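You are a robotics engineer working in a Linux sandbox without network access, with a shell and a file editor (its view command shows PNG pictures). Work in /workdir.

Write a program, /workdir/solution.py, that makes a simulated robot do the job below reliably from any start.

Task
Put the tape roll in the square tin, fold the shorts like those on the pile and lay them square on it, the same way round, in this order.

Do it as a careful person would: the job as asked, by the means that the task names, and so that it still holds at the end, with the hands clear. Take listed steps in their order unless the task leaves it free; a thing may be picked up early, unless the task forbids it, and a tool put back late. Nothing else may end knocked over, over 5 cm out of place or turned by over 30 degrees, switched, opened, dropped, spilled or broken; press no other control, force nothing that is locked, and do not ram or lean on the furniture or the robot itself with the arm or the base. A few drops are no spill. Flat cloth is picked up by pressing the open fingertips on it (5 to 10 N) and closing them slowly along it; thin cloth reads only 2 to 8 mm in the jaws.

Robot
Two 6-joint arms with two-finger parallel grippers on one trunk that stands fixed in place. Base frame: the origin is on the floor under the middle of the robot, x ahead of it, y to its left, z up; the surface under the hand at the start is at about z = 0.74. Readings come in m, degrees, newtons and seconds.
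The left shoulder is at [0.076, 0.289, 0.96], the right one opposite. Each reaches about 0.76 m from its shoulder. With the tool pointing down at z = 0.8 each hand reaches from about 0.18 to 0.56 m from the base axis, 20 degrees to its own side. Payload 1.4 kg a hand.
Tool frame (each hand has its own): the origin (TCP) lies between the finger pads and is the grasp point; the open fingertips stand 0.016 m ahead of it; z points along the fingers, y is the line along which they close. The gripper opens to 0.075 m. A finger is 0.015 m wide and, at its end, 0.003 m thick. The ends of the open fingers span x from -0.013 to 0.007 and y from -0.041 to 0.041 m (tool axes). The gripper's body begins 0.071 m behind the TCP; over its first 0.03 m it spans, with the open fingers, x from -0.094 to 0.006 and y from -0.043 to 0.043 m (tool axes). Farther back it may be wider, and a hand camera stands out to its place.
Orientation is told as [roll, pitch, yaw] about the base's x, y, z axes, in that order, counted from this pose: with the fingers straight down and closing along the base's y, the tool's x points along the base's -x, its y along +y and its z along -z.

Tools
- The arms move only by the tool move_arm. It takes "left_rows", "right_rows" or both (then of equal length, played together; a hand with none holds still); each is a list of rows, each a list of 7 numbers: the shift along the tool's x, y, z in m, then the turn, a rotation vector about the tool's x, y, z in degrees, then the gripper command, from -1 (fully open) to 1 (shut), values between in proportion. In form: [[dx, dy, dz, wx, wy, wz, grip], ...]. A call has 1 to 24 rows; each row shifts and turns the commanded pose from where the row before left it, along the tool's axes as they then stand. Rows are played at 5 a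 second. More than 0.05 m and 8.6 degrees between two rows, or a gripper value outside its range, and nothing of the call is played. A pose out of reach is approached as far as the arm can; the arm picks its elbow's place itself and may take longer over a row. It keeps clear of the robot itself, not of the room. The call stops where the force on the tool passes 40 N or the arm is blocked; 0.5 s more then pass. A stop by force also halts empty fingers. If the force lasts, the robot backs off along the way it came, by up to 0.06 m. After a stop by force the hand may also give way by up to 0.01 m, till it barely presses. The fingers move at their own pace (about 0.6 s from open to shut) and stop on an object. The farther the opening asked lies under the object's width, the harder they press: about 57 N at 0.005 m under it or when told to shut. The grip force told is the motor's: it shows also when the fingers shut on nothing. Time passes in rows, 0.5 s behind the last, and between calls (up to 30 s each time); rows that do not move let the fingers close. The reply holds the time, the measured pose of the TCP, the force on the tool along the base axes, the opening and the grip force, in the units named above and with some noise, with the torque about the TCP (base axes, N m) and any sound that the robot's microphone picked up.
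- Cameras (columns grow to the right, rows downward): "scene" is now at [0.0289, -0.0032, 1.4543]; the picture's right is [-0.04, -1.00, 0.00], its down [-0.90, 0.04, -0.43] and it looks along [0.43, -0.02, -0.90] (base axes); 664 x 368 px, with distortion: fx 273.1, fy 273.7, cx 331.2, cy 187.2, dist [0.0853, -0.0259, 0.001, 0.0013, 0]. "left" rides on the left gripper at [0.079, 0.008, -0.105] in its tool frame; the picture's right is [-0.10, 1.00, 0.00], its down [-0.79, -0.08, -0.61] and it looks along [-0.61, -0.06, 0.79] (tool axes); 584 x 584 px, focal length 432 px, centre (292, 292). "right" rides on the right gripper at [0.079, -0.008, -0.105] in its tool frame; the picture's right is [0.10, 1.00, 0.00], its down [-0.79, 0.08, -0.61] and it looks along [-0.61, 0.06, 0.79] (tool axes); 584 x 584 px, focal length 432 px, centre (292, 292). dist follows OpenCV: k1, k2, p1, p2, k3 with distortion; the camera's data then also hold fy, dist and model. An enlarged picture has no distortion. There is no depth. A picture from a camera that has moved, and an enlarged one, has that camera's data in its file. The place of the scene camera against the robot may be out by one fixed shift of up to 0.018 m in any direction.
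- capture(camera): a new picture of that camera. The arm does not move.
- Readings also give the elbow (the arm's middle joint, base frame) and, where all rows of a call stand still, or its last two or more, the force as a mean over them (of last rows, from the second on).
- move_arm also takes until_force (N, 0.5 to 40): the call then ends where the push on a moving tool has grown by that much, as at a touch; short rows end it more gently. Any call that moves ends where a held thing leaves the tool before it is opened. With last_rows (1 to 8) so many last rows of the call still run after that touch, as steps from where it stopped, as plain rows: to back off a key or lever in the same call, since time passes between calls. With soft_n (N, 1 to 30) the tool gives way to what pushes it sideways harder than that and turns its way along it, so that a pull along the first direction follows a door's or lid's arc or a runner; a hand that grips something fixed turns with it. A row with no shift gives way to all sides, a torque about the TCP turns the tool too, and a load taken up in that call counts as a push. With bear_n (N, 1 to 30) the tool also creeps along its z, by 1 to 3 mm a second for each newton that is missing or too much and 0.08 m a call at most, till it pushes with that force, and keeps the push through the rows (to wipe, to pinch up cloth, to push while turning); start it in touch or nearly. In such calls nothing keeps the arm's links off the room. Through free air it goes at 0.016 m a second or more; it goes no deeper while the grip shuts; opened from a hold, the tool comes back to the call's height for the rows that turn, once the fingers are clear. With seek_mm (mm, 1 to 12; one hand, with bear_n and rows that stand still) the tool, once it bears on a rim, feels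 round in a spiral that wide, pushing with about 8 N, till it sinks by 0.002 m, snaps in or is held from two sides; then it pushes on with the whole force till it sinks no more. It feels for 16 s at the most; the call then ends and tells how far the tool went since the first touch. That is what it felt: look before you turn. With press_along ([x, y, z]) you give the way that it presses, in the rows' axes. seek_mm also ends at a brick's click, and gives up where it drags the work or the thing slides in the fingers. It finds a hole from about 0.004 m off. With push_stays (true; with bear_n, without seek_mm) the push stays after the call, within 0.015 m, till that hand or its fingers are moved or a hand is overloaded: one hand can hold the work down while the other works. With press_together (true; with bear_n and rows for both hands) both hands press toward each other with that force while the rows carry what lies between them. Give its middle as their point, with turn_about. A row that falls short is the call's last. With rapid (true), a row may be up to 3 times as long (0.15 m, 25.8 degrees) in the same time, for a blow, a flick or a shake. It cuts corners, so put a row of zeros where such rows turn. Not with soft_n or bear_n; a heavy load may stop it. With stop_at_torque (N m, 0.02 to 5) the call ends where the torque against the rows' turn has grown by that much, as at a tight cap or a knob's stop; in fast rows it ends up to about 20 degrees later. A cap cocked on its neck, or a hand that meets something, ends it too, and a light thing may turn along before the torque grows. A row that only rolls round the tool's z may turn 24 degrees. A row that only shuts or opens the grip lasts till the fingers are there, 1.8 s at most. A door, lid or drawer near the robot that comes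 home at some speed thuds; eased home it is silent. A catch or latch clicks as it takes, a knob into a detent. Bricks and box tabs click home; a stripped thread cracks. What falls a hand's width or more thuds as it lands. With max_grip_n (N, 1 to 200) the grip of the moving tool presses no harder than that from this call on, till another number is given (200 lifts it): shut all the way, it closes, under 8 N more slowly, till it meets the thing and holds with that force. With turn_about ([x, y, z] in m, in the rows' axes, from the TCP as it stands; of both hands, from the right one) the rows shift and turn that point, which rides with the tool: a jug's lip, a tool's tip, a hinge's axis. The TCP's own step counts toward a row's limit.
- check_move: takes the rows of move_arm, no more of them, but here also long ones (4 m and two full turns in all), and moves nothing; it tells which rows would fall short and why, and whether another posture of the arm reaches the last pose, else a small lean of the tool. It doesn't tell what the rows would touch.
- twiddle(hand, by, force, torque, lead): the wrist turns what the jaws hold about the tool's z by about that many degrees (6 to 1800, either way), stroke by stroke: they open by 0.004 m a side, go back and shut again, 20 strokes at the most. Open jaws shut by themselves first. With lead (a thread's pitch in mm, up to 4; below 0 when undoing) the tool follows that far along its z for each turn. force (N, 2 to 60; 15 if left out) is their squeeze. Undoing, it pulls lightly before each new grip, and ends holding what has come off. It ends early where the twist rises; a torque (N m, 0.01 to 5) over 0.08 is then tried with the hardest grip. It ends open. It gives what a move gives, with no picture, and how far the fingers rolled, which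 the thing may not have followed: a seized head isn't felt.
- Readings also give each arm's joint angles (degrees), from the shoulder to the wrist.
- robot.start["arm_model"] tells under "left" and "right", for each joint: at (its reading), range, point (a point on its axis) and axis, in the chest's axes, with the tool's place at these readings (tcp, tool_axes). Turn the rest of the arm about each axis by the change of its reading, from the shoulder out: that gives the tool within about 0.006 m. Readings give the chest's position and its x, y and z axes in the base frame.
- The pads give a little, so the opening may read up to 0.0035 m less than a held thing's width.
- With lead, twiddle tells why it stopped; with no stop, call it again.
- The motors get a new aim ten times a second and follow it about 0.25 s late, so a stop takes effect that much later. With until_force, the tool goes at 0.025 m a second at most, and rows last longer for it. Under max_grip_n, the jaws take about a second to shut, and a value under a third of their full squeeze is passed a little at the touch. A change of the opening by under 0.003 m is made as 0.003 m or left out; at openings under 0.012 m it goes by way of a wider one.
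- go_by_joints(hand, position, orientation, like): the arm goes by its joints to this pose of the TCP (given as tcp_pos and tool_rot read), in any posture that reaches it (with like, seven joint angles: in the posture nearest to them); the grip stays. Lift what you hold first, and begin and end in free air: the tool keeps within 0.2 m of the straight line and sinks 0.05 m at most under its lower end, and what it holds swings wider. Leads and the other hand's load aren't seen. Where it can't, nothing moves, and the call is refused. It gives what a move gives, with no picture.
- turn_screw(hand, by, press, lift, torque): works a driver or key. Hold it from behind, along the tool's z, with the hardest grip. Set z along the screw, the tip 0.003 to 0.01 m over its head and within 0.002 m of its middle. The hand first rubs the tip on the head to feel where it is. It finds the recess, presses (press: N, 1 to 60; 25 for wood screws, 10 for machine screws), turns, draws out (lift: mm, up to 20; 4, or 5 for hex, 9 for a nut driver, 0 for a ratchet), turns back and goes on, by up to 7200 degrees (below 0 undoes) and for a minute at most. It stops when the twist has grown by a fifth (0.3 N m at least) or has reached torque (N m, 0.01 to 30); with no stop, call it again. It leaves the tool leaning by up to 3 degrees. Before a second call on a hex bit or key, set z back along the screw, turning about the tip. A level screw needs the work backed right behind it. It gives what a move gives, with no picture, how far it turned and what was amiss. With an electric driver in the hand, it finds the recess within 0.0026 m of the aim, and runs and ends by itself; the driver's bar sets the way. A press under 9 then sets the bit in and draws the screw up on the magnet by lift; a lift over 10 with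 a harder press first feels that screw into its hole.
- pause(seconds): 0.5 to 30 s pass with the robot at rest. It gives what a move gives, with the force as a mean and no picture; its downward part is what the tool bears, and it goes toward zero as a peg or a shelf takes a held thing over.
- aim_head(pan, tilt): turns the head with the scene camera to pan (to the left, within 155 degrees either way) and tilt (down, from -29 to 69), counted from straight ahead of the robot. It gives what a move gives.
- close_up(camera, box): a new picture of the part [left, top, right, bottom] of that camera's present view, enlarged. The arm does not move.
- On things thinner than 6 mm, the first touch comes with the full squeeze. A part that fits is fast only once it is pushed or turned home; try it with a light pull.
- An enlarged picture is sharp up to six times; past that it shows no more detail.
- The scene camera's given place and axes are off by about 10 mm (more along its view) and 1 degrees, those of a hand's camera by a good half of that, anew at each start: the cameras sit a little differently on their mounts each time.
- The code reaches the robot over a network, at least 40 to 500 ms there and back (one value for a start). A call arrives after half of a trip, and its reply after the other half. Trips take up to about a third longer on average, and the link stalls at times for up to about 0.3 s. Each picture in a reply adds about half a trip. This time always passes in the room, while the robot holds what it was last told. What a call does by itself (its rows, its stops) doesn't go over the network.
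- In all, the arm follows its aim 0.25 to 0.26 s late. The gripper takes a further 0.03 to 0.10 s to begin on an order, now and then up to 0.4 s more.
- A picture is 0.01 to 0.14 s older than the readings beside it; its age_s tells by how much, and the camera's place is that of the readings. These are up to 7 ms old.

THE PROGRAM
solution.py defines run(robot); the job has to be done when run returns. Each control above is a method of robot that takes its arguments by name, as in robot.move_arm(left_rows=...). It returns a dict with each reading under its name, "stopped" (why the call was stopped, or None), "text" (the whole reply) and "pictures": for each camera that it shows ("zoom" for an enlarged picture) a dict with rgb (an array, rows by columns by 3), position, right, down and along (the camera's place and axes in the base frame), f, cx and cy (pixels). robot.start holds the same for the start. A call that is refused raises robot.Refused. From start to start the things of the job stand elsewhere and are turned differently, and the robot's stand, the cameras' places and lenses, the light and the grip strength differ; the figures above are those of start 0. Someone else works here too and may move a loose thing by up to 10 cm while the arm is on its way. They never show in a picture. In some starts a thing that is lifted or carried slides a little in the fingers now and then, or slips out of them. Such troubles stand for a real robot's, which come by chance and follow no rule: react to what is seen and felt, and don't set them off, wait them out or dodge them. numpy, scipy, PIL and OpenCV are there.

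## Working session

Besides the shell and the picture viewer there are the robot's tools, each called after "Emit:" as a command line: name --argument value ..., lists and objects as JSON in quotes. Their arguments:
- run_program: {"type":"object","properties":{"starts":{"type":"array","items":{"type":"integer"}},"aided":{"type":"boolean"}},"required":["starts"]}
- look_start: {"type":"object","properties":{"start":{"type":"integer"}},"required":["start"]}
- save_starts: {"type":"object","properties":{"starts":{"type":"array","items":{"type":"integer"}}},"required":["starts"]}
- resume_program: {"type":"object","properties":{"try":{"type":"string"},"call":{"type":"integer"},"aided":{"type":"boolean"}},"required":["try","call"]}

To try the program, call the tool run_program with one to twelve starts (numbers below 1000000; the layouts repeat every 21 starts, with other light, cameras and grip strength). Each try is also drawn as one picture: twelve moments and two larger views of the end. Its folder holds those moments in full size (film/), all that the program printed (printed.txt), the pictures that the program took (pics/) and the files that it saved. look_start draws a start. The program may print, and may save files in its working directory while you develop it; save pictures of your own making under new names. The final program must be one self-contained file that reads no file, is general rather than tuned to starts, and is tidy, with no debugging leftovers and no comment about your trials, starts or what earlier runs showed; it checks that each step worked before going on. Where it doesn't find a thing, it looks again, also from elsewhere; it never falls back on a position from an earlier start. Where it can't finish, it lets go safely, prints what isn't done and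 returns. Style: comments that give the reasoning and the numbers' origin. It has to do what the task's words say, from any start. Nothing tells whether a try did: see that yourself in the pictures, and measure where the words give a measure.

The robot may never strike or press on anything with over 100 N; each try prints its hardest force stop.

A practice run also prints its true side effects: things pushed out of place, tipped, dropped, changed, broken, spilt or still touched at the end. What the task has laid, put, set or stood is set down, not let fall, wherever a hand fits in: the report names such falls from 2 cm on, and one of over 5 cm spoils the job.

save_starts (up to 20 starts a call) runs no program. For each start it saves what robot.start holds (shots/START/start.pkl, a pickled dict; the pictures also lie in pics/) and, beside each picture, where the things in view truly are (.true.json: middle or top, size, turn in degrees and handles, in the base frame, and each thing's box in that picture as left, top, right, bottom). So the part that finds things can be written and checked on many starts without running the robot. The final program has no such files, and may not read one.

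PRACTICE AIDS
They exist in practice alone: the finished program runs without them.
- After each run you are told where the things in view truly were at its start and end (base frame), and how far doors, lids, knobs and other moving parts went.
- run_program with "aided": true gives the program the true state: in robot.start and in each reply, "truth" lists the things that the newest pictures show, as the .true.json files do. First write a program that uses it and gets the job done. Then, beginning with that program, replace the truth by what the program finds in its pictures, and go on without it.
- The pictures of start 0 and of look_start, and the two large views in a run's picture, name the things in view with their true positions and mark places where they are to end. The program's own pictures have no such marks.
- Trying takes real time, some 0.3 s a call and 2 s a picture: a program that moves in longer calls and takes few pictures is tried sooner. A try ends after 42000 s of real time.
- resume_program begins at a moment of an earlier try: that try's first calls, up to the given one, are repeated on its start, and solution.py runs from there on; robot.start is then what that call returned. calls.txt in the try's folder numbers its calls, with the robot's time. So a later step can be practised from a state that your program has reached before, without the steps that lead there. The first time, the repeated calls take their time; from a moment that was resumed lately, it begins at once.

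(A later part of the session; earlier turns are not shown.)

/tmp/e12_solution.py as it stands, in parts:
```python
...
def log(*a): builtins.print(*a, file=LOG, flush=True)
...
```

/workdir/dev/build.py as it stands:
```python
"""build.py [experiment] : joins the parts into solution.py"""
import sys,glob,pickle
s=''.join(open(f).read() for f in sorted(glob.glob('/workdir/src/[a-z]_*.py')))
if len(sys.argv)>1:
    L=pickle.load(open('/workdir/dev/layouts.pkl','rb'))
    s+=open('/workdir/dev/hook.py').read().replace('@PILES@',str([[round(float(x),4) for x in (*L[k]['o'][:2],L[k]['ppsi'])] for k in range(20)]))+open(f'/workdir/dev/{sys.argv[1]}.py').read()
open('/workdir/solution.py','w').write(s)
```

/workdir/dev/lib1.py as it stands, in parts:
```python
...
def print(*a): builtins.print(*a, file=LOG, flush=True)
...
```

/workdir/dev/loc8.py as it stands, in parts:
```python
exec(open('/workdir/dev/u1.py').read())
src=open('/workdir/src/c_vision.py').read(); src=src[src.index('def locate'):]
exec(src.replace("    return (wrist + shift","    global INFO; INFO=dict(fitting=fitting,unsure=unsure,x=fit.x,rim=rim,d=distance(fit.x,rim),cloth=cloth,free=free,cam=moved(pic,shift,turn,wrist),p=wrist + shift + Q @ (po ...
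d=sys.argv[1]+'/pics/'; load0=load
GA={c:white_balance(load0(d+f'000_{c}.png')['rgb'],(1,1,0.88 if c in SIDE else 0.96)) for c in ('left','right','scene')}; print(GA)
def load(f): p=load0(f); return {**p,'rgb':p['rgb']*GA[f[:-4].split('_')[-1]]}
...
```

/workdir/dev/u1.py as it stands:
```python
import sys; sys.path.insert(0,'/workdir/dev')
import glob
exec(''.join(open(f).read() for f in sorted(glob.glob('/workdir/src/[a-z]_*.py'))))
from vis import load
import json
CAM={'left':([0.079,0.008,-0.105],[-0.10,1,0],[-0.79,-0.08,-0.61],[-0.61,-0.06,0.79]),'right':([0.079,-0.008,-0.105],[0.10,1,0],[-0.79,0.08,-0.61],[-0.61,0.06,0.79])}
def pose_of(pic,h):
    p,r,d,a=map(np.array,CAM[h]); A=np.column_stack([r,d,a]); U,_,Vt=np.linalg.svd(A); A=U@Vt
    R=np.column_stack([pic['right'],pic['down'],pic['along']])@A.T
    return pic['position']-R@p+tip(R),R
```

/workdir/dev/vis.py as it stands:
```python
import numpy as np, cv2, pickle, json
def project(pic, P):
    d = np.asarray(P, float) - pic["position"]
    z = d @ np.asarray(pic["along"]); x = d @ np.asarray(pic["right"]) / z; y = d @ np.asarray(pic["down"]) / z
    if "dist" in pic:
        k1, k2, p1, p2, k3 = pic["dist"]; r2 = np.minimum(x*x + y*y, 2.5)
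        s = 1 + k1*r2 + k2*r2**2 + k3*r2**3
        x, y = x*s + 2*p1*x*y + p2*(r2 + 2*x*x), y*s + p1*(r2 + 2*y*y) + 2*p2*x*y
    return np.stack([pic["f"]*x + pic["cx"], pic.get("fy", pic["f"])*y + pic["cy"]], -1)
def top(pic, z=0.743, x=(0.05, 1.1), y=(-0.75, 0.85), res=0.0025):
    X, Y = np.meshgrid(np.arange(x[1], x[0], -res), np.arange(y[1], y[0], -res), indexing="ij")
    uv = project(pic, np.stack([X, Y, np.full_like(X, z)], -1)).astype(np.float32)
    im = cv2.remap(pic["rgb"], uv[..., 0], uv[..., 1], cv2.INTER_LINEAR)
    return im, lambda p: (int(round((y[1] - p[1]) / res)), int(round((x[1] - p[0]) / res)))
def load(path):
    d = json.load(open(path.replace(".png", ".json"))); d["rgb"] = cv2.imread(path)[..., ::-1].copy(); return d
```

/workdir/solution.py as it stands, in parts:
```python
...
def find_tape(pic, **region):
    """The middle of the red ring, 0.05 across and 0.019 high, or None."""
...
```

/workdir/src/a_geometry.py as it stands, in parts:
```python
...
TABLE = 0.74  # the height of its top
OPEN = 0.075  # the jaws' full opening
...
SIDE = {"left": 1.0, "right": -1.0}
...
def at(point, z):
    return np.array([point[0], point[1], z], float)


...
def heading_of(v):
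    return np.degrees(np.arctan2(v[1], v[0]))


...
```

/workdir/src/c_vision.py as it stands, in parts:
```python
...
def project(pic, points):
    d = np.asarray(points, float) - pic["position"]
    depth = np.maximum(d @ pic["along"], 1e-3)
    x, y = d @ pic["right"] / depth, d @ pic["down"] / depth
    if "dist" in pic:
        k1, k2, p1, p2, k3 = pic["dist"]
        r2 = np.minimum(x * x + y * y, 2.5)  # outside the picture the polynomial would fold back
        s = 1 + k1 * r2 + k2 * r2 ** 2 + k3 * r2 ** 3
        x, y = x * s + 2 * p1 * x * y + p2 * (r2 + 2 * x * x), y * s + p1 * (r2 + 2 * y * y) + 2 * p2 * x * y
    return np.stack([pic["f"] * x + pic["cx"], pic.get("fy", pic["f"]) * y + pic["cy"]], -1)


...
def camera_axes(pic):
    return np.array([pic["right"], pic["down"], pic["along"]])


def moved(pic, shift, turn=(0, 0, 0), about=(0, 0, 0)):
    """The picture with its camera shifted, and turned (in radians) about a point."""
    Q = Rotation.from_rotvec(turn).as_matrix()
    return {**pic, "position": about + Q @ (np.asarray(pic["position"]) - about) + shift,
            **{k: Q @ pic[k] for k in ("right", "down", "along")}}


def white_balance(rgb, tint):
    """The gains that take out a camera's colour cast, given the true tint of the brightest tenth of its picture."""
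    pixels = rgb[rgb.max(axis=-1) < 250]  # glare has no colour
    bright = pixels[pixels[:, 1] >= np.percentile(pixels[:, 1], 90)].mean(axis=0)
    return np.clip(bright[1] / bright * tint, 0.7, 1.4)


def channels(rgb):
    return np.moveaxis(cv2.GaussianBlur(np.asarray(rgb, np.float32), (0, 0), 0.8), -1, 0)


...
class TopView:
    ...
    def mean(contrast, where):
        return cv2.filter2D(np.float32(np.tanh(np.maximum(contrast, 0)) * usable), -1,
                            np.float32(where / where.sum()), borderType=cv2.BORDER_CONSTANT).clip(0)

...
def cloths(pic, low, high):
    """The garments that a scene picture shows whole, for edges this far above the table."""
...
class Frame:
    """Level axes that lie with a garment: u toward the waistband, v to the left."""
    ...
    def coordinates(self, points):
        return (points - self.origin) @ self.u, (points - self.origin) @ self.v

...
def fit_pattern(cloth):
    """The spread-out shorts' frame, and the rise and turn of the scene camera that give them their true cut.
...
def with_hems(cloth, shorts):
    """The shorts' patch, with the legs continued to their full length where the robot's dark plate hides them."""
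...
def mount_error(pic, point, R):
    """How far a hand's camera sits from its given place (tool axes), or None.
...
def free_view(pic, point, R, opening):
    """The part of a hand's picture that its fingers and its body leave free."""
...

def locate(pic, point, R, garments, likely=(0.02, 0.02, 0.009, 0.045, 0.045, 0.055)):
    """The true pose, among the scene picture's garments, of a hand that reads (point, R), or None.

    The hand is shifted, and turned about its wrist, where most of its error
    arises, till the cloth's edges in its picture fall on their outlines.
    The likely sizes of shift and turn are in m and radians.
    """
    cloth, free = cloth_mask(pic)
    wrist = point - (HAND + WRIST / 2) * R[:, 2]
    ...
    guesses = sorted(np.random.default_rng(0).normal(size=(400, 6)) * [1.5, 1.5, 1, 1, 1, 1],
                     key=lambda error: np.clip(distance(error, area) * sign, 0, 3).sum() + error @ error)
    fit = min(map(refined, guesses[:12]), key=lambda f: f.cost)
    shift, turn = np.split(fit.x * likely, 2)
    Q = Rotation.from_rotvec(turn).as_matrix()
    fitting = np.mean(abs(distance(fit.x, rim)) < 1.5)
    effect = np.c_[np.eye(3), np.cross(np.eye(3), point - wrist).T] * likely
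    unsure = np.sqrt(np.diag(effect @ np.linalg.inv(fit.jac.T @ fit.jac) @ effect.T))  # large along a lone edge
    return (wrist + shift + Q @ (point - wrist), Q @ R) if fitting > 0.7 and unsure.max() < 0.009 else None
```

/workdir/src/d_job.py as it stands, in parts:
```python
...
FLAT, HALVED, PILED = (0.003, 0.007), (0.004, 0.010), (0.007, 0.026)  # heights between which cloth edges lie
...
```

```bash
cd /workdir && python dev/build.py && diff -r src old/src_110 && echo same-as-tested && wc -l solution.py && python - <<'EOF'
import pickle,glob,cv2,numpy as np
W={465:-4.5,425:-4.5,426:-3.8,454:-3.5,462:1.5,459:1.6,447:2.1,451:2.3}
ims=[]
for s,w in W.items():
    d=[d for d in sorted(glob.glob(f'runs/1[12]?_start{s}')) if glob.glob(d+'/out.pkl')][-1]
    o=pickle.load(open(d+'/out.pkl','rb'))
    im=np.hstack([cv2.resize(o[h]['pictures'][h]['rgb'][90:420],(440,250)) for h in ('left','right')])
    im=np.uint8(255*(im/255)**0.7); cv2.putText(im,f'{s} {w:+}',(3,16),0,0.6,(255,0,0),2); ims.append(im)
cv2.imwrite('m0.png',np.hstack([np.vstack(ims[:4]),np.vstack(ims[4:])])[...,::-1])
EOF
```

```text
same-as-tested
1219 solution.py
```

View /workdir/m0.png

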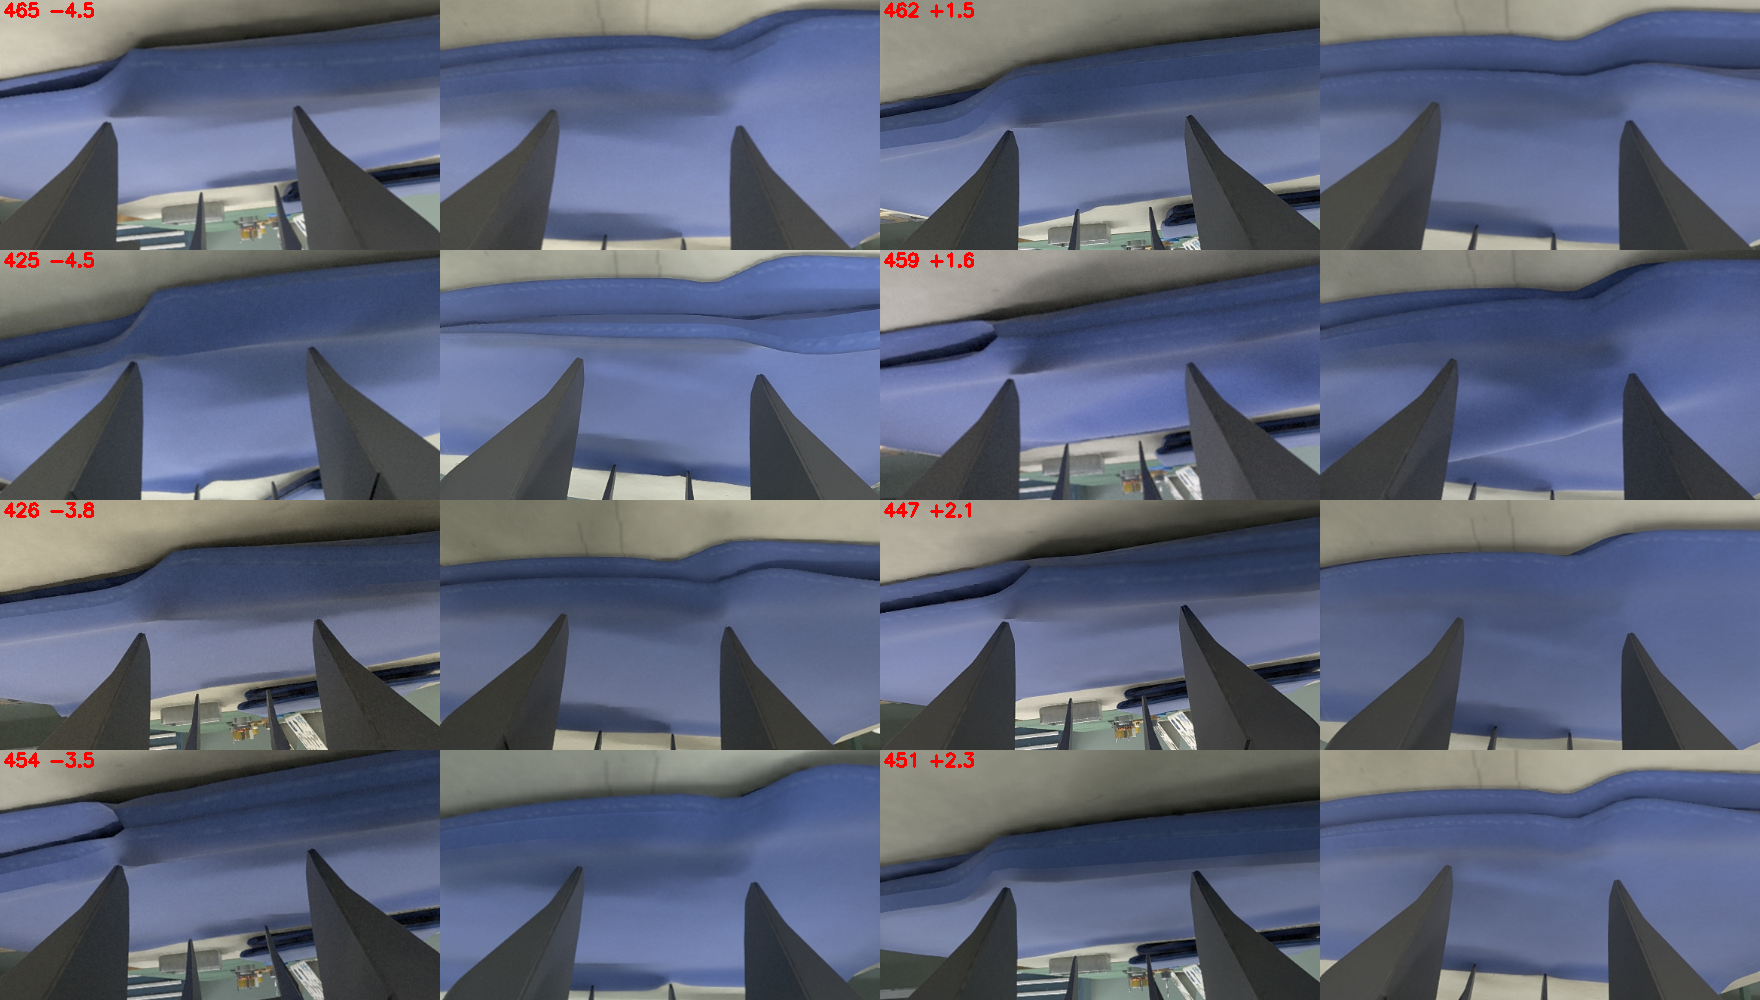

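```bash
cd /workdir && cat > dev/hov.py <<'EOF'
"""hover probes (resumed just before the second bite): locate's u of each hand against the final width"""
exec(open('/workdir/dev/u1.py').read()); import pickle
src=open('/workdir/src/c_vision.py').read(); src=src[src.index('def locate'):]
exec(src.replace("    return (wrist + shift","    global INFO; INFO=dict(fitting=fitting,unsure=unsure,p=wrist + shift + Q @ (point - wrist),R=Q@R,cam=moved(pic,shift,turn,wrist))\n    return (wrist + shift"))
W={'112_start465':-4.5,'108_start425':-4.5,'108_start426':-3.8,'111_start454':-3.5,'112_start462':1.5,'111_start459':1.6,'110_start447':2.1,'111_start451':2.3}
def case(t):
    d=f'runs/{t}/pics/'; GA={c:white_balance(load(d+f'000_{c}.png')['rgb'],(1,1,0.88 if c in SIDE else 0.96)) for c in ('left','right','scene')}
    bal=lambda p,c: moved({**p,'rgb':np.minimum(p['rgb']*GA[c],255)},0)
    sc=[bal(load(f),'scene') for f in sorted(glob.glob(d+'*_scene.png'))[1:]]
    _,rise,turn=fit_pattern(max(cloths(sc[0],*FLAT),key=lambda c:c.area)); turn=camera_axes(sc[0])@turn
    sc=[moved(p,rise*Z,turn@camera_axes(p),p['position']) for p in sc]
    big=[max(cloths(p,*FLAT),key=lambda c:c.area,default=None) for p in sc]; i=max(i for i,c in enumerate(big) if c and c.area>0.2)
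    shorts=fit_pattern(big[i])[0]; pic=sc[i+2]
    g=with_hems(max(cloths(pic,*HALVED),key=lambda c:c.area),shorts),min(cloths(pic,*PILED),key=lambda c:c.area)
    o=pickle.load(open(sorted(glob.glob(f'runs/1[12]?_{t[4:]}/out.pkl'))[-1],'rb')); hands={}
    for h in SIDE:
        mp=bal(load(sorted(glob.glob(d+f'*_{h}.png'))[1]),h); mount=mount_error(mp,*pose_of(mp,h))
        p=bal(o[h]['pictures'][h],h); point,R=pose_of(p,h); p=moved(p,R@mount); p['free']=free_view(p,point,R,0.075); hands[h]=p,point,R
    return shorts,g,hands
if len(sys.argv)==1:
    C={}
    for t,w in W.items():
        C[t]=shorts,g,hands=case(t); u={}; s=''
        for h in SIDE:
            r=locate(*hands[h],g); u[h]=1000*shorts.coordinates(at(INFO['p'],0))[0]
            s+=f" | {h[0]} u {u[h]:.1f} z {1000*(INFO['p'][2]-TABLE):.0f} yaw {heading_of(SIDE[h]*INFO['R'][:,1])-shorts.heading:.1f} fit {INFO['fitting']:.2f} ±{1000*INFO['unsure'][0]:.1f}"
        print(t,w,'slant %.1f'%(u['left']-u['right']),s)
EOF
python dev/hov.py
```

```text
112_start465 -4.5 slant -4.3  | l u -273.9 z 17 yaw -1.3 fit 1.00 ±6.5 | r u -269.6 z 14 yaw 1.2 fit 1.00 ±4.4
108_start425 -4.5 slant 11.2  | l u -263.9 z 10 yaw 2.0 fit 1.00 ±5.9 | r u -275.2 z 18 yaw -0.6 fit 1.00 ±3.9
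108_start426 -3.8 slant 9.6  | l u -269.7 z 19 yaw 1.1 fit 0.97 ±5.9 | r u -279.3 z 15 yaw 0.1 fit 1.00 ±3.9
111_start454 -3.5 slant 18.4  | l u -251.5 z 10 yaw -1.7 fit 0.95 ±6.0 | r u -269.8 z 17 yaw -0.1 fit 0.89 ±3.7
112_start462 1.5 slant 16.8  | l u -258.6 z 14 yaw -1.9 fit 0.96 ±6.2 | r u -275.4 z 15 yaw -0.4 fit 1.00 ±4.3
111_start459 1.6 slant 19.6  | l u -262.5 z 22 yaw 1.1 fit 0.98 ±6.3 | r u -282.1 z 16 yaw 1.2 fit 1.00 ±3.9
110_start447 2.1 slant 13.8  | l u -273.3 z 13 yaw -0.3 fit 0.98 ±6.1 | r u -287.1 z 20 yaw -0.6 fit 1.00 ±5.0
111_start451 2.3 slant 30.5  | l u -246.2 z 15 yaw -1.4 fit 1.00 ±7.6 | r u -276.7 z 20 yaw -0.3 fit 1.00 ±3.9
```

```bash
cd /workdir && cat > dev/hov2.py <<'EOF'
import sys; sys.argv.append('x'); exec(open('/workdir/dev/hov.py').read())
C={}
for t,w in W.items():
    shorts,g,hands=case(t); d=f'runs/{t}/pics/'; n=lambda f:int(f.split('/')[-1][:3]); stop=n(sorted(glob.glob(d+'*scene.png'))[-2])
    fl=[f for f in sorted(glob.glob(d+'*_left.png')) if n(f)<stop][-1]; fr=[f for f in sorted(glob.glob(d+'*_right.png')) if n(f)<stop][-2]
    U={}; s=''; E={}
    for h,f in (('left',fl),('right',fr)):
        G=white_balance(load(d+f'000_{h}.png')['rgb'],(1,1,0.88)); bal=lambda p: moved({**p,'rgb':np.minimum(p['rgb']*G,255)},0)
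        mp=bal(load(sorted(glob.glob(d+f'*_{h}.png'))[1])); mount=mount_error(mp,*pose_of(mp,h))
        p=bal(load(f)); point,R=pose_of(p,h); p=moved(p,R@mount); p['free']=free_view(p,point,R,0.075)
        T=locate(p,point,R,g); shift=T[0]-point; Q=T[1]@R.T; un=INFO['unsure'][0]
        pic,q,S=hands[h]; U[h]=1000*shorts.coordinates(at(q+shift,0))[0]
        E[h]=dict(pic=moved(pic,shift,Rotation.from_matrix(Q).as_rotvec(),q),p=q+shift,R=Q@S,spic=INFO['cam'],sp=T[0],sR=T[1],n=n(f))
        s+=f" | {h[0]} {n(f)} sight u {1000*shorts.coordinates(at(T[0],0))[0]:.1f} ±{1000*un:.1f} hover u {U[h]:.1f} z {1000*(q+shift)[2]-740:.0f} yaw {heading_of(SIDE[h]*(Q@S)[:,1])-shorts.heading:.1f}"
    print(t[4:],w,'slant %.1f'%(U['left']-U['right']),s); C[t]=(shorts.origin,shorts.heading),E,w
pickle.dump(C,open('/tmp/hov.pkl','wb'))
EOF
python dev/hov2.py
```

```text
start465 -4.5 slant -3.0  | l 78 sight u -345.6 ±3.0 hover u -267.4 z 13 yaw -0.1 | r 75 sight u -352.5 ±2.7 hover u -264.4 z 14 yaw 0.6
start425 -4.5 slant 7.2  | l 75 sight u -349.8 ±3.3 hover u -259.4 z 17 yaw 0.3 | r 80 sight u -356.1 ±3.4 hover u -266.6 z 18 yaw -0.1
start426 -3.8 slant 10.0  | l 84 sight u -338.6 ±3.3 hover u -261.2 z 18 yaw 0.5 | r 81 sight u -347.2 ±3.6 hover u -271.2 z 14 yaw 0.2
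start454 -3.5 slant 5.2  | l 78 sight u -362.5 ±3.0 hover u -263.5 z 15 yaw 0.0 | r 83 sight u -357.7 ±2.5 hover u -268.7 z 19 yaw -0.4
start462 1.5 slant 2.7  | l 79 sight u -359.5 ±2.9 hover u -267.6 z 11 yaw 0.4 | r 84 sight u -356.9 ±3.2 hover u -270.3 z 15 yaw -0.3
start459 1.6 slant 8.2  | l 82 sight u -352.4 ±3.2 hover u -260.3 z 18 yaw 0.4 | r 78 sight u -344.1 ±2.8 hover u -268.4 z 12 yaw 0.9
start447 2.1 slant 8.3  | l 86 sight u -341.8 ±3.6 hover u -263.5 z 13 yaw 0.0 | r 82 sight u -350.0 ±2.8 hover u -271.8 z 17 yaw -0.1
start451 2.3 slant 7.2  | l 82 sight u -353.3 ±3.2 hover u -261.4 z 14 yaw -0.8 | r 78 sight u -365.0 ±2.1 hover u -268.6 z 20 yaw 0.0
```

```bash
cd /workdir && cat > dev/hov3.py <<'EOF'
exec(open('/workdir/dev/u1.py').read()); import pickle
def finger_offset(pic, point, R, way):
    shifts = np.arange(-0.035, 0.035, 0.0005)
    bright = np.log(channels(pic["rgb"]).max(axis=0) + 15)
    def along(y):
        line = [point + R @ [0, side * y, -z] for side in (-1, 1) for z in np.linspace(0.008, 0.04, 12)]
        return map_coordinates(bright, project(pic, line + shifts[:, None, None] * way).T[::-1], order=1)
    score = np.tanh((along(OPEN / 2 - 0.002) - along(OPEN / 2 + 0.002)) / 0.5).mean(axis=0)
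    return shifts[score > 0.9 * score.max()].mean(), score.max()
C=pickle.load(open('/tmp/hov.pkl','rb'))
for t,((o,hd),E,w) in C.items():
    F=Frame(None,o,hd); out=[]; base_=1000*(E['left']['p']-E['right']['p'])@F.u
    for k in ('','s'):
        for h,g in (('left','right'),('right','left')):
            s,sc=finger_offset(E[h][k+'pic'],E[g][k+'p'],E[g][k+'R'],F.u); out.append((-SIDE[h]*s*1000,sc))
    print(t[4:],w,'planned %.1f'%base_,*['%s %.1f (%.2f)'%(n,*x) for n,x in zip(('L','R','| sL','sR'),out)],'=> %.1f'%(base_+(out[0][0]+out[1][0])/2))
EOF
python dev/hov3.py
```

```text
start465 -4.5 planned -3.0 L -6.5 (0.84) R -7.5 (0.84) | sL -7.0 (0.80) sR -14.0 (0.64) => -10.0
start425 -4.5 planned 7.2 L -3.5 (0.68) R -10.7 (0.91) | sL 6.2 (0.78) sR -13.0 (0.82) => 0.1
start426 -3.8 planned 10.0 L -5.0 (0.78) R -11.5 (0.95) | sL -3.5 (0.77) sR -4.7 (0.52) => 1.7
start454 -3.5 planned 5.2 L -3.3 (0.67) R 9.3 (0.86) | sL 1.5 (0.62) sR 2.8 (0.85) => 8.2
start462 1.5 planned 2.7 L -0.3 (0.86) R 2.5 (0.78) | sL 0.7 (0.75) sR 0.8 (0.79) => 3.8
start459 1.6 planned 8.2 L 3.5 (0.69) R -1.7 (0.89) | sL 2.0 (0.56) sR -1.0 (0.73) => 9.0
start447 2.1 planned 8.3 L -1.5 (0.70) R -16.0 (0.92) | sL -0.5 (0.82) sR -19.2 (0.60) => -0.4
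start451 2.3 planned 7.2 L 2.0 (0.60) R 4.5 (0.79) | sL 0.7 (0.76) sR -3.2 (0.59) => 10.4
```

```bash
cd /workdir && python dev/final.py 112 463 467 472 >/dev/null; cat > /tmp/c.py <<'EOF'
exec(open('/workdir/dev/u1.py').read())
for d in sorted(glob.glob('runs/11[012]_start*')):
    sc=[moved(load(f),0) for f in sorted(glob.glob(d+'/pics/*_scene.png'))[1:]]
    flat=[p for p in sc if max((c.area for c in cloths(p,*FLAT)),default=0)>0.2]
    T=[find_tape(p) for p in flat]
    L=[l.split() for l in open(d+'/calls.txt') if l[0].isdigit()]
    swings=sum(l[3]=='pause' for l in L)-1
    if len(flat)!=4 or swings!=1: print(d[-3:],'looks',len(flat),'swings',swings,[None if t is None else t[:2].round(2).tolist() for t in T])
EOF
python /tmp/c.py; cat runs/11[012]_start*/printed.txt | wc -c; cat old/src_110/[a-z]_*.py | cmp - solution.py && echo "solution.py is the tested build"
```

```text
439 looks 5 swings 1 [[0.46, -0.13], [0.46, -0.13], [0.38, -0.08], [0.46, -0.28], [0.46, -0.28]]
448 looks 5 swings 1 [[0.44, -0.12], [0.44, -0.12], [0.35, -0.13], [0.5, -0.26], [0.5, -0.26]]
456 looks 5 swings 1 [[0.34, -0.26], [0.34, -0.26], [0.37, -0.29], [0.28, -0.41], [0.28, -0.41]]
461 looks 5 swings 1 [[0.3, -0.21], [0.3, -0.21], [0.21, -0.23], [0.28, -0.38], [0.28, -0.38]]
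466 looks 5 swings 1 [[0.41, -0.11], [0.41, -0.11], [0.41, -0.11], [0.39, -0.28], [0.39, -0.28]]
0
solution.py is the tested build
```

View /workdir/m1.png

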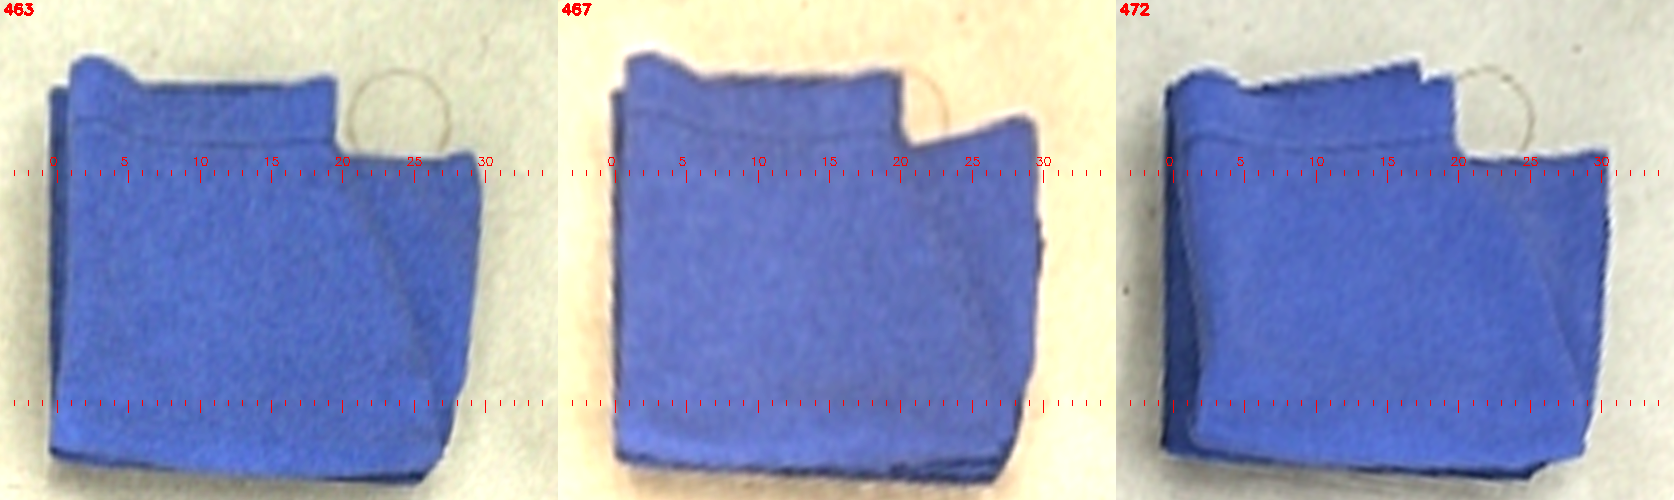

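```bash
cd /workdir && wc -l solution.py && python -c "import ast;ast.parse(open('solution.py').read());print('ok')" && grep -n -i -E "truth|open\(|imwrite|\.save|pickle|debug|trial|earlier run|start [0-9]" solution.py | head -20; sed -n 1,330p solution.py
```

```text
1219 solution.py
ok
"""Put the tape roll in the tin, fold the shorts and lay them on the pile.

The shorts on the pile are folded twice: one leg over the other, then the legs
under the seat, so that the waistband shows on top at the far side. The left
hand makes the first fold in one stroke. For the second, both hands pinch up
the fold line and lift it, so that seat and legs hang side by side. They swing
them out to land flat across the pile's far edge, and draw them back into place.

The scene camera gives the layout. It and the arms' readings are each out by
centimetres, so before every contact the hand's own camera tells where the
fingertips really are against the thing to be touched.

Lengths are in m, angles in degrees, places in the base frame. A pose is
(point, R): the middle of the fingertips' lower edge and the tool's axes.
"""
import re
from contextlib import suppress
from itertools import chain, pairwise, product

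import cv2
import numpy as np
from scipy.ndimage import map_coordinates
from scipy.optimize import least_squares
from scipy.spatial import cKDTree
from scipy.spatial.transform import Rotation

TABLE = 0.74  # the height of its top
OPEN = 0.075  # the jaws' full opening
Z = np.array([0.0, 0.0, 1.0])
DOWN = np.diag([-1.0, 1.0, -1.0])  # the tool's axes at roll, pitch and yaw 0
SIDE = {"left": 1.0, "right": -1.0}


class Failed(Exception):
    """A step could not be done; the text says why."""


def first(choices, what):
    """The first of the ways to reach something."""
    for choice in choices:
        return choice
    raise Failed(f"{what} is out of reach")


# ------------------------------------------------------------------ geometry

def norm(v):
    return np.linalg.norm(v, axis=-1)


def at(point, z):
    return np.array([point[0], point[1], z], float)


def axes(heading):
    """The level unit vectors along a heading and to the left of it."""
    c, s = np.cos(np.radians(heading)), np.sin(np.radians(heading))
    return np.array([c, s, 0.0]), np.array([-s, c, 0.0])


def heading_of(v):
    return np.degrees(np.arctan2(v[1], v[0]))


def rot(axis, degrees):
    return Rotation.from_rotvec(np.asarray(axis) / norm(axis) * degrees, degrees=True).as_matrix()


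def turn_between(A, B):
    """The rotation vector from axes A to axes B, in A's axes."""
    return Rotation.from_matrix(A.T @ B).as_rotvec(degrees=True)


def slerp(A, B, t):
    return A @ Rotation.from_rotvec(t * turn_between(A, B), degrees=True).as_matrix()


def tool(heading, lean=0.0, roll=0.0):
    """Fingers down, their tips leaning toward a heading, rolled about themselves."""
    return rot(Z, heading) @ rot([0, 1, 0], -lean) @ rot(Z, roll) @ DOWN


def tip(R):
    """From the TCP to the lowest part of the fingers' ends (x -0.013 to 0.007, z 0.016)."""
    return R @ [np.clip(-0.003 - 0.1 * R[2, 0], -0.013, 0.007), 0, 0.016]


# ---------------------------------------------------------------- kinematics

# Link lengths and joint ranges, read off robot.start["arm_model"].
SHOULDER, UPPER_ARM, FOREARM, WRIST, HAND, HAND_OFFSET = 0.02, 0.264, 0.2522, 0.074, 0.1663, 0.044
ELBOW_STRAIGHT = 13.76
LOWEST = np.array([-150, -85, 0, -84, -84, -115])
HIGHEST = np.array([150, 116, 172, 84, 84, 115])
# Shoulder to wrist is 0.516 with a straight elbow. Plans keep some of that in hand.
EASY, FAR, FULL = 0.495, 0.503, 0.511
STIFFNESS = np.array([80, 80, 80, 20, 20, 20])  # N m/rad: the joints' give under a press


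def base(hand):
    return np.array([0.06, 0.3 * SIDE[hand], 0.96])


def bearing(hand, point):
    return heading_of(point - base(hand))


def joints(hand, point, R):
    """The joint angles for a pose, and the stretch from shoulder to wrist that it takes."""
    wrist = point - tip(R) - HAND * R[:, 2] - HAND_OFFSET * R[:, 0] - base(hand)
    out, across = axes(heading_of(wrist))
    sideways = R[:, 2] @ across
    link = R[:, 2] - sideways * across
    link /= norm(link)
    r, h = (wrist - WRIST * link) @ out - SHOULDER, (wrist - WRIST * link)[2]
    stretch, a, b = np.hypot(r, h), UPPER_ARM, FOREARM
    rise = np.arctan2(h, r) + np.arccos(np.clip((a * a + stretch ** 2 - b * b) / (2 * a * stretch), -1, 1))
    bend = np.arccos(np.clip((stretch ** 2 - a * a - b * b) / (2 * a * b), -1, 1))
    q2, q3 = 90 - np.degrees(rise), ELBOW_STRAIGHT + np.degrees(bend)
    q4 = np.degrees(np.arctan2(-link[2], link @ out)) + 90 - q2 - q3
    x = np.cross(across, link)
    q6 = np.degrees(np.arctan2(np.cross(x, R[:, 0]) @ R[:, 2], x @ R[:, 0]))
    return np.array([heading_of(wrist), q2, q3, q4, np.degrees(np.arcsin(sideways)), q6]), stretch


def pose_at(hand, q):
    out, across = axes(q[0])
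    upper, fore, link = (rot(across, -rise) @ out for rise in
                         (90 - q[1], 90 + ELBOW_STRAIGHT - q[1] - q[2], 90 - q[1] - q[2] - q[3]))
    z = np.cos(np.radians(q[4])) * link + np.sin(np.radians(q[4])) * across
    x = rot(z, q[5]) @ np.cross(across, link)
    R = np.column_stack([x, np.cross(z, x), z])
    wrist = base(hand) + SHOULDER * out + UPPER_ARM * upper + FOREARM * fore + WRIST * link
    return wrist + HAND * z + HAND_OFFSET * x + tip(R), R


def reaches(hand, point, R, limit=EASY):
    q, stretch = joints(hand, point, R)
    return stretch <= limit and np.all(q > LOWEST) and np.all(q < HIGHEST)


def leaned(hand, points, R):
    """R with the fingertips leaning outward just enough to reach all the points."""
    across = axes(bearing(hand, points[0]))[1]
    leans = (rot(across, -lean) @ R for lean in range(0, 80, 2))
    return first((Q for Q in leans if all(reaches(hand, p, Q) for p in points)), f"the place {np.round(points[0], 2)}")


def yawed(hand, point, R):
    """The pose of a hand that leans in from its own side, turned ahead just enough to reach the point."""
    turned = (rot(Z, SIDE[hand] * yaw) @ R for yaw in range(30))
    return point, min(turned, key=lambda Q: max(FAR, joints(hand, point, Q)[1]))


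def stretched(hand, point, R, limit=EASY):
    """R turned as little as needed toward the arm's own line, or None if nothing reaches."""
    if reaches(hand, point, R, limit):
        return R
    away = point - base(hand)
    straight = tool(bearing(hand, point) - 10 * SIDE[hand],
                    90 + np.degrees(np.arctan2(away[2], norm(away[:2]))), -90 * SIDE[hand])
    turned = (slerp(R, straight, t) for t in np.linspace(0.025, 1, 40))
    return next((Q for Q in turned if reaches(hand, point, Q, limit)), None)


def pitched(hand, point, R, axis, most):
    """R with the fingertips swung forward: less so close to the robot, and more in line with the arm far out."""
    limits = 0.492, 0.497, 0.502, 0.506  # the elbow straightens only as far as it must
    near = (rot(axis, -pitch) @ R for pitch in np.arange(most, 20, -2))
    far = (stretched(hand, point, rot(axis, -most) @ R, limit) for limit in limits)
    ways = chain((Q for Q in near if reaches(hand, point, Q, limits[0])), (Q for Q in far if Q is not None))
    return first(ways, "the pile")


def pressing(hand, point, R, force):
    """The command that makes the soft arm rest at a pose and press straight down there.

    Aiming straight below the table would also skid and tilt the fingers, since
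    the wrist gives four times as easily as the shoulder.
    """
    q = joints(hand, point, R)[0]
    lever = np.array([pose_at(hand, q + d)[0][2] - pose_at(hand, q - d)[0][2] for d in np.eye(6) / 2])
    return pose_at(hand, q - np.degrees(force * np.degrees(lever) / STIFFNESS))


# -------------------------------------------------------------------- motion

class Arms:
    """Plays paths given in the base frame. A waypoint is (point, R, opening)."""

    def __init__(self, robot):
        self.robot = robot
        self.reply = robot.pause(seconds=0.5)
        self.aim = {h: (*self.pose(h), OPEN if self.width(h) > 0.06 else 0.0) for h in SIDE}

    def pose(self, hand):
        R = Rotation.from_euler("xyz", self.reply[hand + "_tool_rot"], degrees=True).as_matrix() @ DOWN
        return self.reply[hand + "_tcp_pos"] + tip(R), R

    def width(self, hand):
        return self.reply[hand + "_width"]

    def rows(self, paths, speed):
        """Cuts the paths into steps within move_arm's 0.05 m and 8.6 degrees: [(index, {hand: (row, waypoint)})]."""
        steps, last = [], dict(self.aim)
        for index, goals in enumerate(zip(*paths.values())):
            legs = {h: (last[h], goal) for h, goal in zip(paths, goals)}
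            count = 1 + int(max(max(norm(q - tip(Q) - p + tip(R)) / 0.0495, norm(turn_between(R, Q)) / 8.5)
                                for (p, R, _), (q, Q, _) in legs.values()) / speed)
            for t in np.arange(1, count + 1) / count:
                step = {}
                for h, ((p, R, _), (q, Q, opening)) in legs.items():
                    way, before, S = q - tip(Q) - p + tip(R), last[h][1], slerp(R, Q, t)
                    last[h] = (p - tip(R) + t * way + tip(S), S, opening)
                    row = [*before.T @ way / count, *turn_between(before, S), np.clip(1 - 2 * opening / OPEN, -1, 1)]
                    step[h] = ([round(float(x), 6) for x in row], last[h])
                steps.append((index, step))
        return steps

    def play(self, paths, cloth=False, **options):
        """Plays the hands' paths together and tells whether they ran to their end.

        Cloth that settles in the jaws is reported as having left them, so with
        cloth such a stop is played through; the caller checks the opening. So is
        a row that falls short by no more than the soft arms miss their aim anyway.
        """
        def eased(hand, point, R, opening):
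            """A waypoint just out of reach would end the call, so it is turned, or drawn in, till it is within."""
            for short in np.arange(0, 0.08, 0.005):
                nearer = point - short * axes(bearing(hand, point))[0]
                Q = stretched(hand, nearer, R, FULL)
                if Q is not None:
                    return nearer, Q, opening
            return point, R, opening

        paths = {h: [eased(h, *w) for w in path] for h, path in paths.items()}
        for _ in range(12):
            steps = self.rows(paths, 3 if options.get("rapid") else 1)
            batch = steps[:24]
            self.reply = self.robot.move_arm(**{h + "_rows": [s[h][0] for _, s in batch] for h in paths}, **options)
            stopped = self.reply["stopped"]
            stop = stopped or " ".join(line for line in self.reply["text"].splitlines() if "out of reach" in line)
            row = re.search(r"row (\d+)", stop)
            played = min(int(row.group(1)) if row else 1, len(batch)) if stop else len(batch)
            index, step = batch[played - 1]
            self.aim.update({h: step[h][1] for h in paths})
            if stop:
                # After a stop the rows count from where the arms are, also those of an arm that stood still.
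                for h in SIDE if stopped else paths:
                    self.aim[h] = *self.pose(h), self.aim[h][2]
            if stopped:
                if not (cloth and "left the tool" in stop):
                    return False
            elif np.any(np.float64(re.findall(r"short by ([\d.]+) m and ([\d.]+)", stop) or 0) > (0.012, 5)):
                return False
            elif played == len(steps):
                return True
            else:
                index = steps[played][0]
            paths = {h: path[index:] for h, path in paths.items()}
        return False

    def go(self, goals, step=0.04, **options):
        """Straight lines to a waypoint for each hand, in rows of the given length."""
        count = 1 + int(max(norm(goal[0] - self.aim[h][0]) for h, goal in goals.items()) / step)
        return self.play({h: [(self.aim[h][0] + t * (p - self.aim[h][0]), slerp(self.aim[h][1], R, t), opening)
                              for t in np.arange(1, count + 1) / count]
                          for h, (p, R, opening) in goals.items()}, **options)

    def shift(self, hands, by, **options):
        return self.go({h: (self.aim[h][0] + by, *self.aim[h][1:]) for h in hands}, **options)

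    def grip(self, hands, *openings, **options):
        return self.play({h: [(*self.aim[h][:2], w) for w in openings] for h in hands}, **options)

    def travel(self, goals):
        """A quick way through free air. Even steps of the joints keep within their ranges."""
        ends = {h: (joints(h, *self.aim[h][:2])[0], joints(h, *goal[:2])[0]) for h, goal in goals.items()}
        pace = [9, 11, 15, 18, 18, 22]  # degrees a row: the more a joint carries, the slower it goes
        count = 1 + int(max(np.max(abs(b - a) / pace) for a, b in ends.values()))
        paths = {h: [] for h in goals}
        for h, (a, b) in ends.items():
            start, end = self.aim[h][0], goals[h][0]
            for t in np.arange(1, count) / count:
                q = a + t * (b - a)
                arch = min(0.06, 0.3 * norm((end - start)[:2])) * np.sin(np.pi * t)
                while pose_at(h, q)[0][2] < min(start[2] + t * (end[2] - start[2]) + arch, 0.92) and q[1] > LOWEST[1]:
                    q[1] -= 1
                paths[h].append((*pose_at(h, q), goals[h][2]))
            paths[h].append(goals[h])
        return self.play(paths, rapid=True)

    def park(self):
        """Swings the open hands up and outward, out of the scene camera's view of the table."""
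        goals = {h: (at(base(h) + 0.3 * axes(75 * SIDE[h])[0], 0.99), tool(75 * SIDE[h], 10), OPEN) for h in SIDE}
        goals = {h: goal for h, goal in goals.items() if norm(goal[0] - self.aim[h][0]) > 0.02}
        if goals and not self.travel(goals):
            for h in goals:
                self.shift([h], 0.05 * Z)
                self.travel({h: goals[h]})


# -------------------------------------------------------------------- vision

LENGTH = 0.47  # of the shorts, from the waist edge to the hems
# Their cut: one half of the outline, (along, across) from the middle of the waist edge round to the crotch.
PATTERN = np.array([(0, 0), (0, 0.15), (0.009, 0.195), (-0.038, 0.196), (-0.1, 0.232), (-0.18, 0.264),
                    (-0.25, 0.28), (-0.283, 0.283), (-0.305, 0.298), (-LENGTH, 0.314), (-LENGTH, 0.036),
                    (-0.298, 0.017), (-0.281, 0)])
PLATE = 0.16  # the dark plate that carries the arms juts out this far, 0.11 above the table
CELL = 0.002  # of a top view: a little finer than the scene camera's pixels on the table


def project(pic, points):
    d = np.asarray(points, float) - pic["position"]
    depth = np.maximum(d @ pic["along"], 1e-3)
    x, y = d @ pic["right"] / depth, d @ pic["down"] / depth
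    if "dist" in pic:
        k1, k2, p1, p2, k3 = pic["dist"]
        r2 = np.minimum(x * x + y * y, 2.5)  # outside the picture the polynomial would fold back
        s = 1 + k1 * r2 + k2 * r2 ** 2 + k3 * r2 ** 3
        x, y = x * s + 2 * p1 * x * y + p2 * (r2 + 2 * x * x), y * s + p1 * (r2 + 2 * y * y) + 2 * p2 * x * y
    return np.stack([pic["f"] * x + pic["cx"], pic.get("fy", pic["f"]) * y + pic["cy"]], -1)


def ground(pic, pixels, z):
    """Where the rays through pixels of an undistorted picture meet the height z."""
    x, y = ((pixels - [pic["cx"], pic["cy"]]) / pic["f"]).T
    rays = pic["along"] + np.outer(x, pic["right"]) + np.outer(y, pic["down"])
    return pic["position"] + rays * ((z - pic["position"][2]) / np.minimum(rays[:, 2], -1e-3))[:, None]
```

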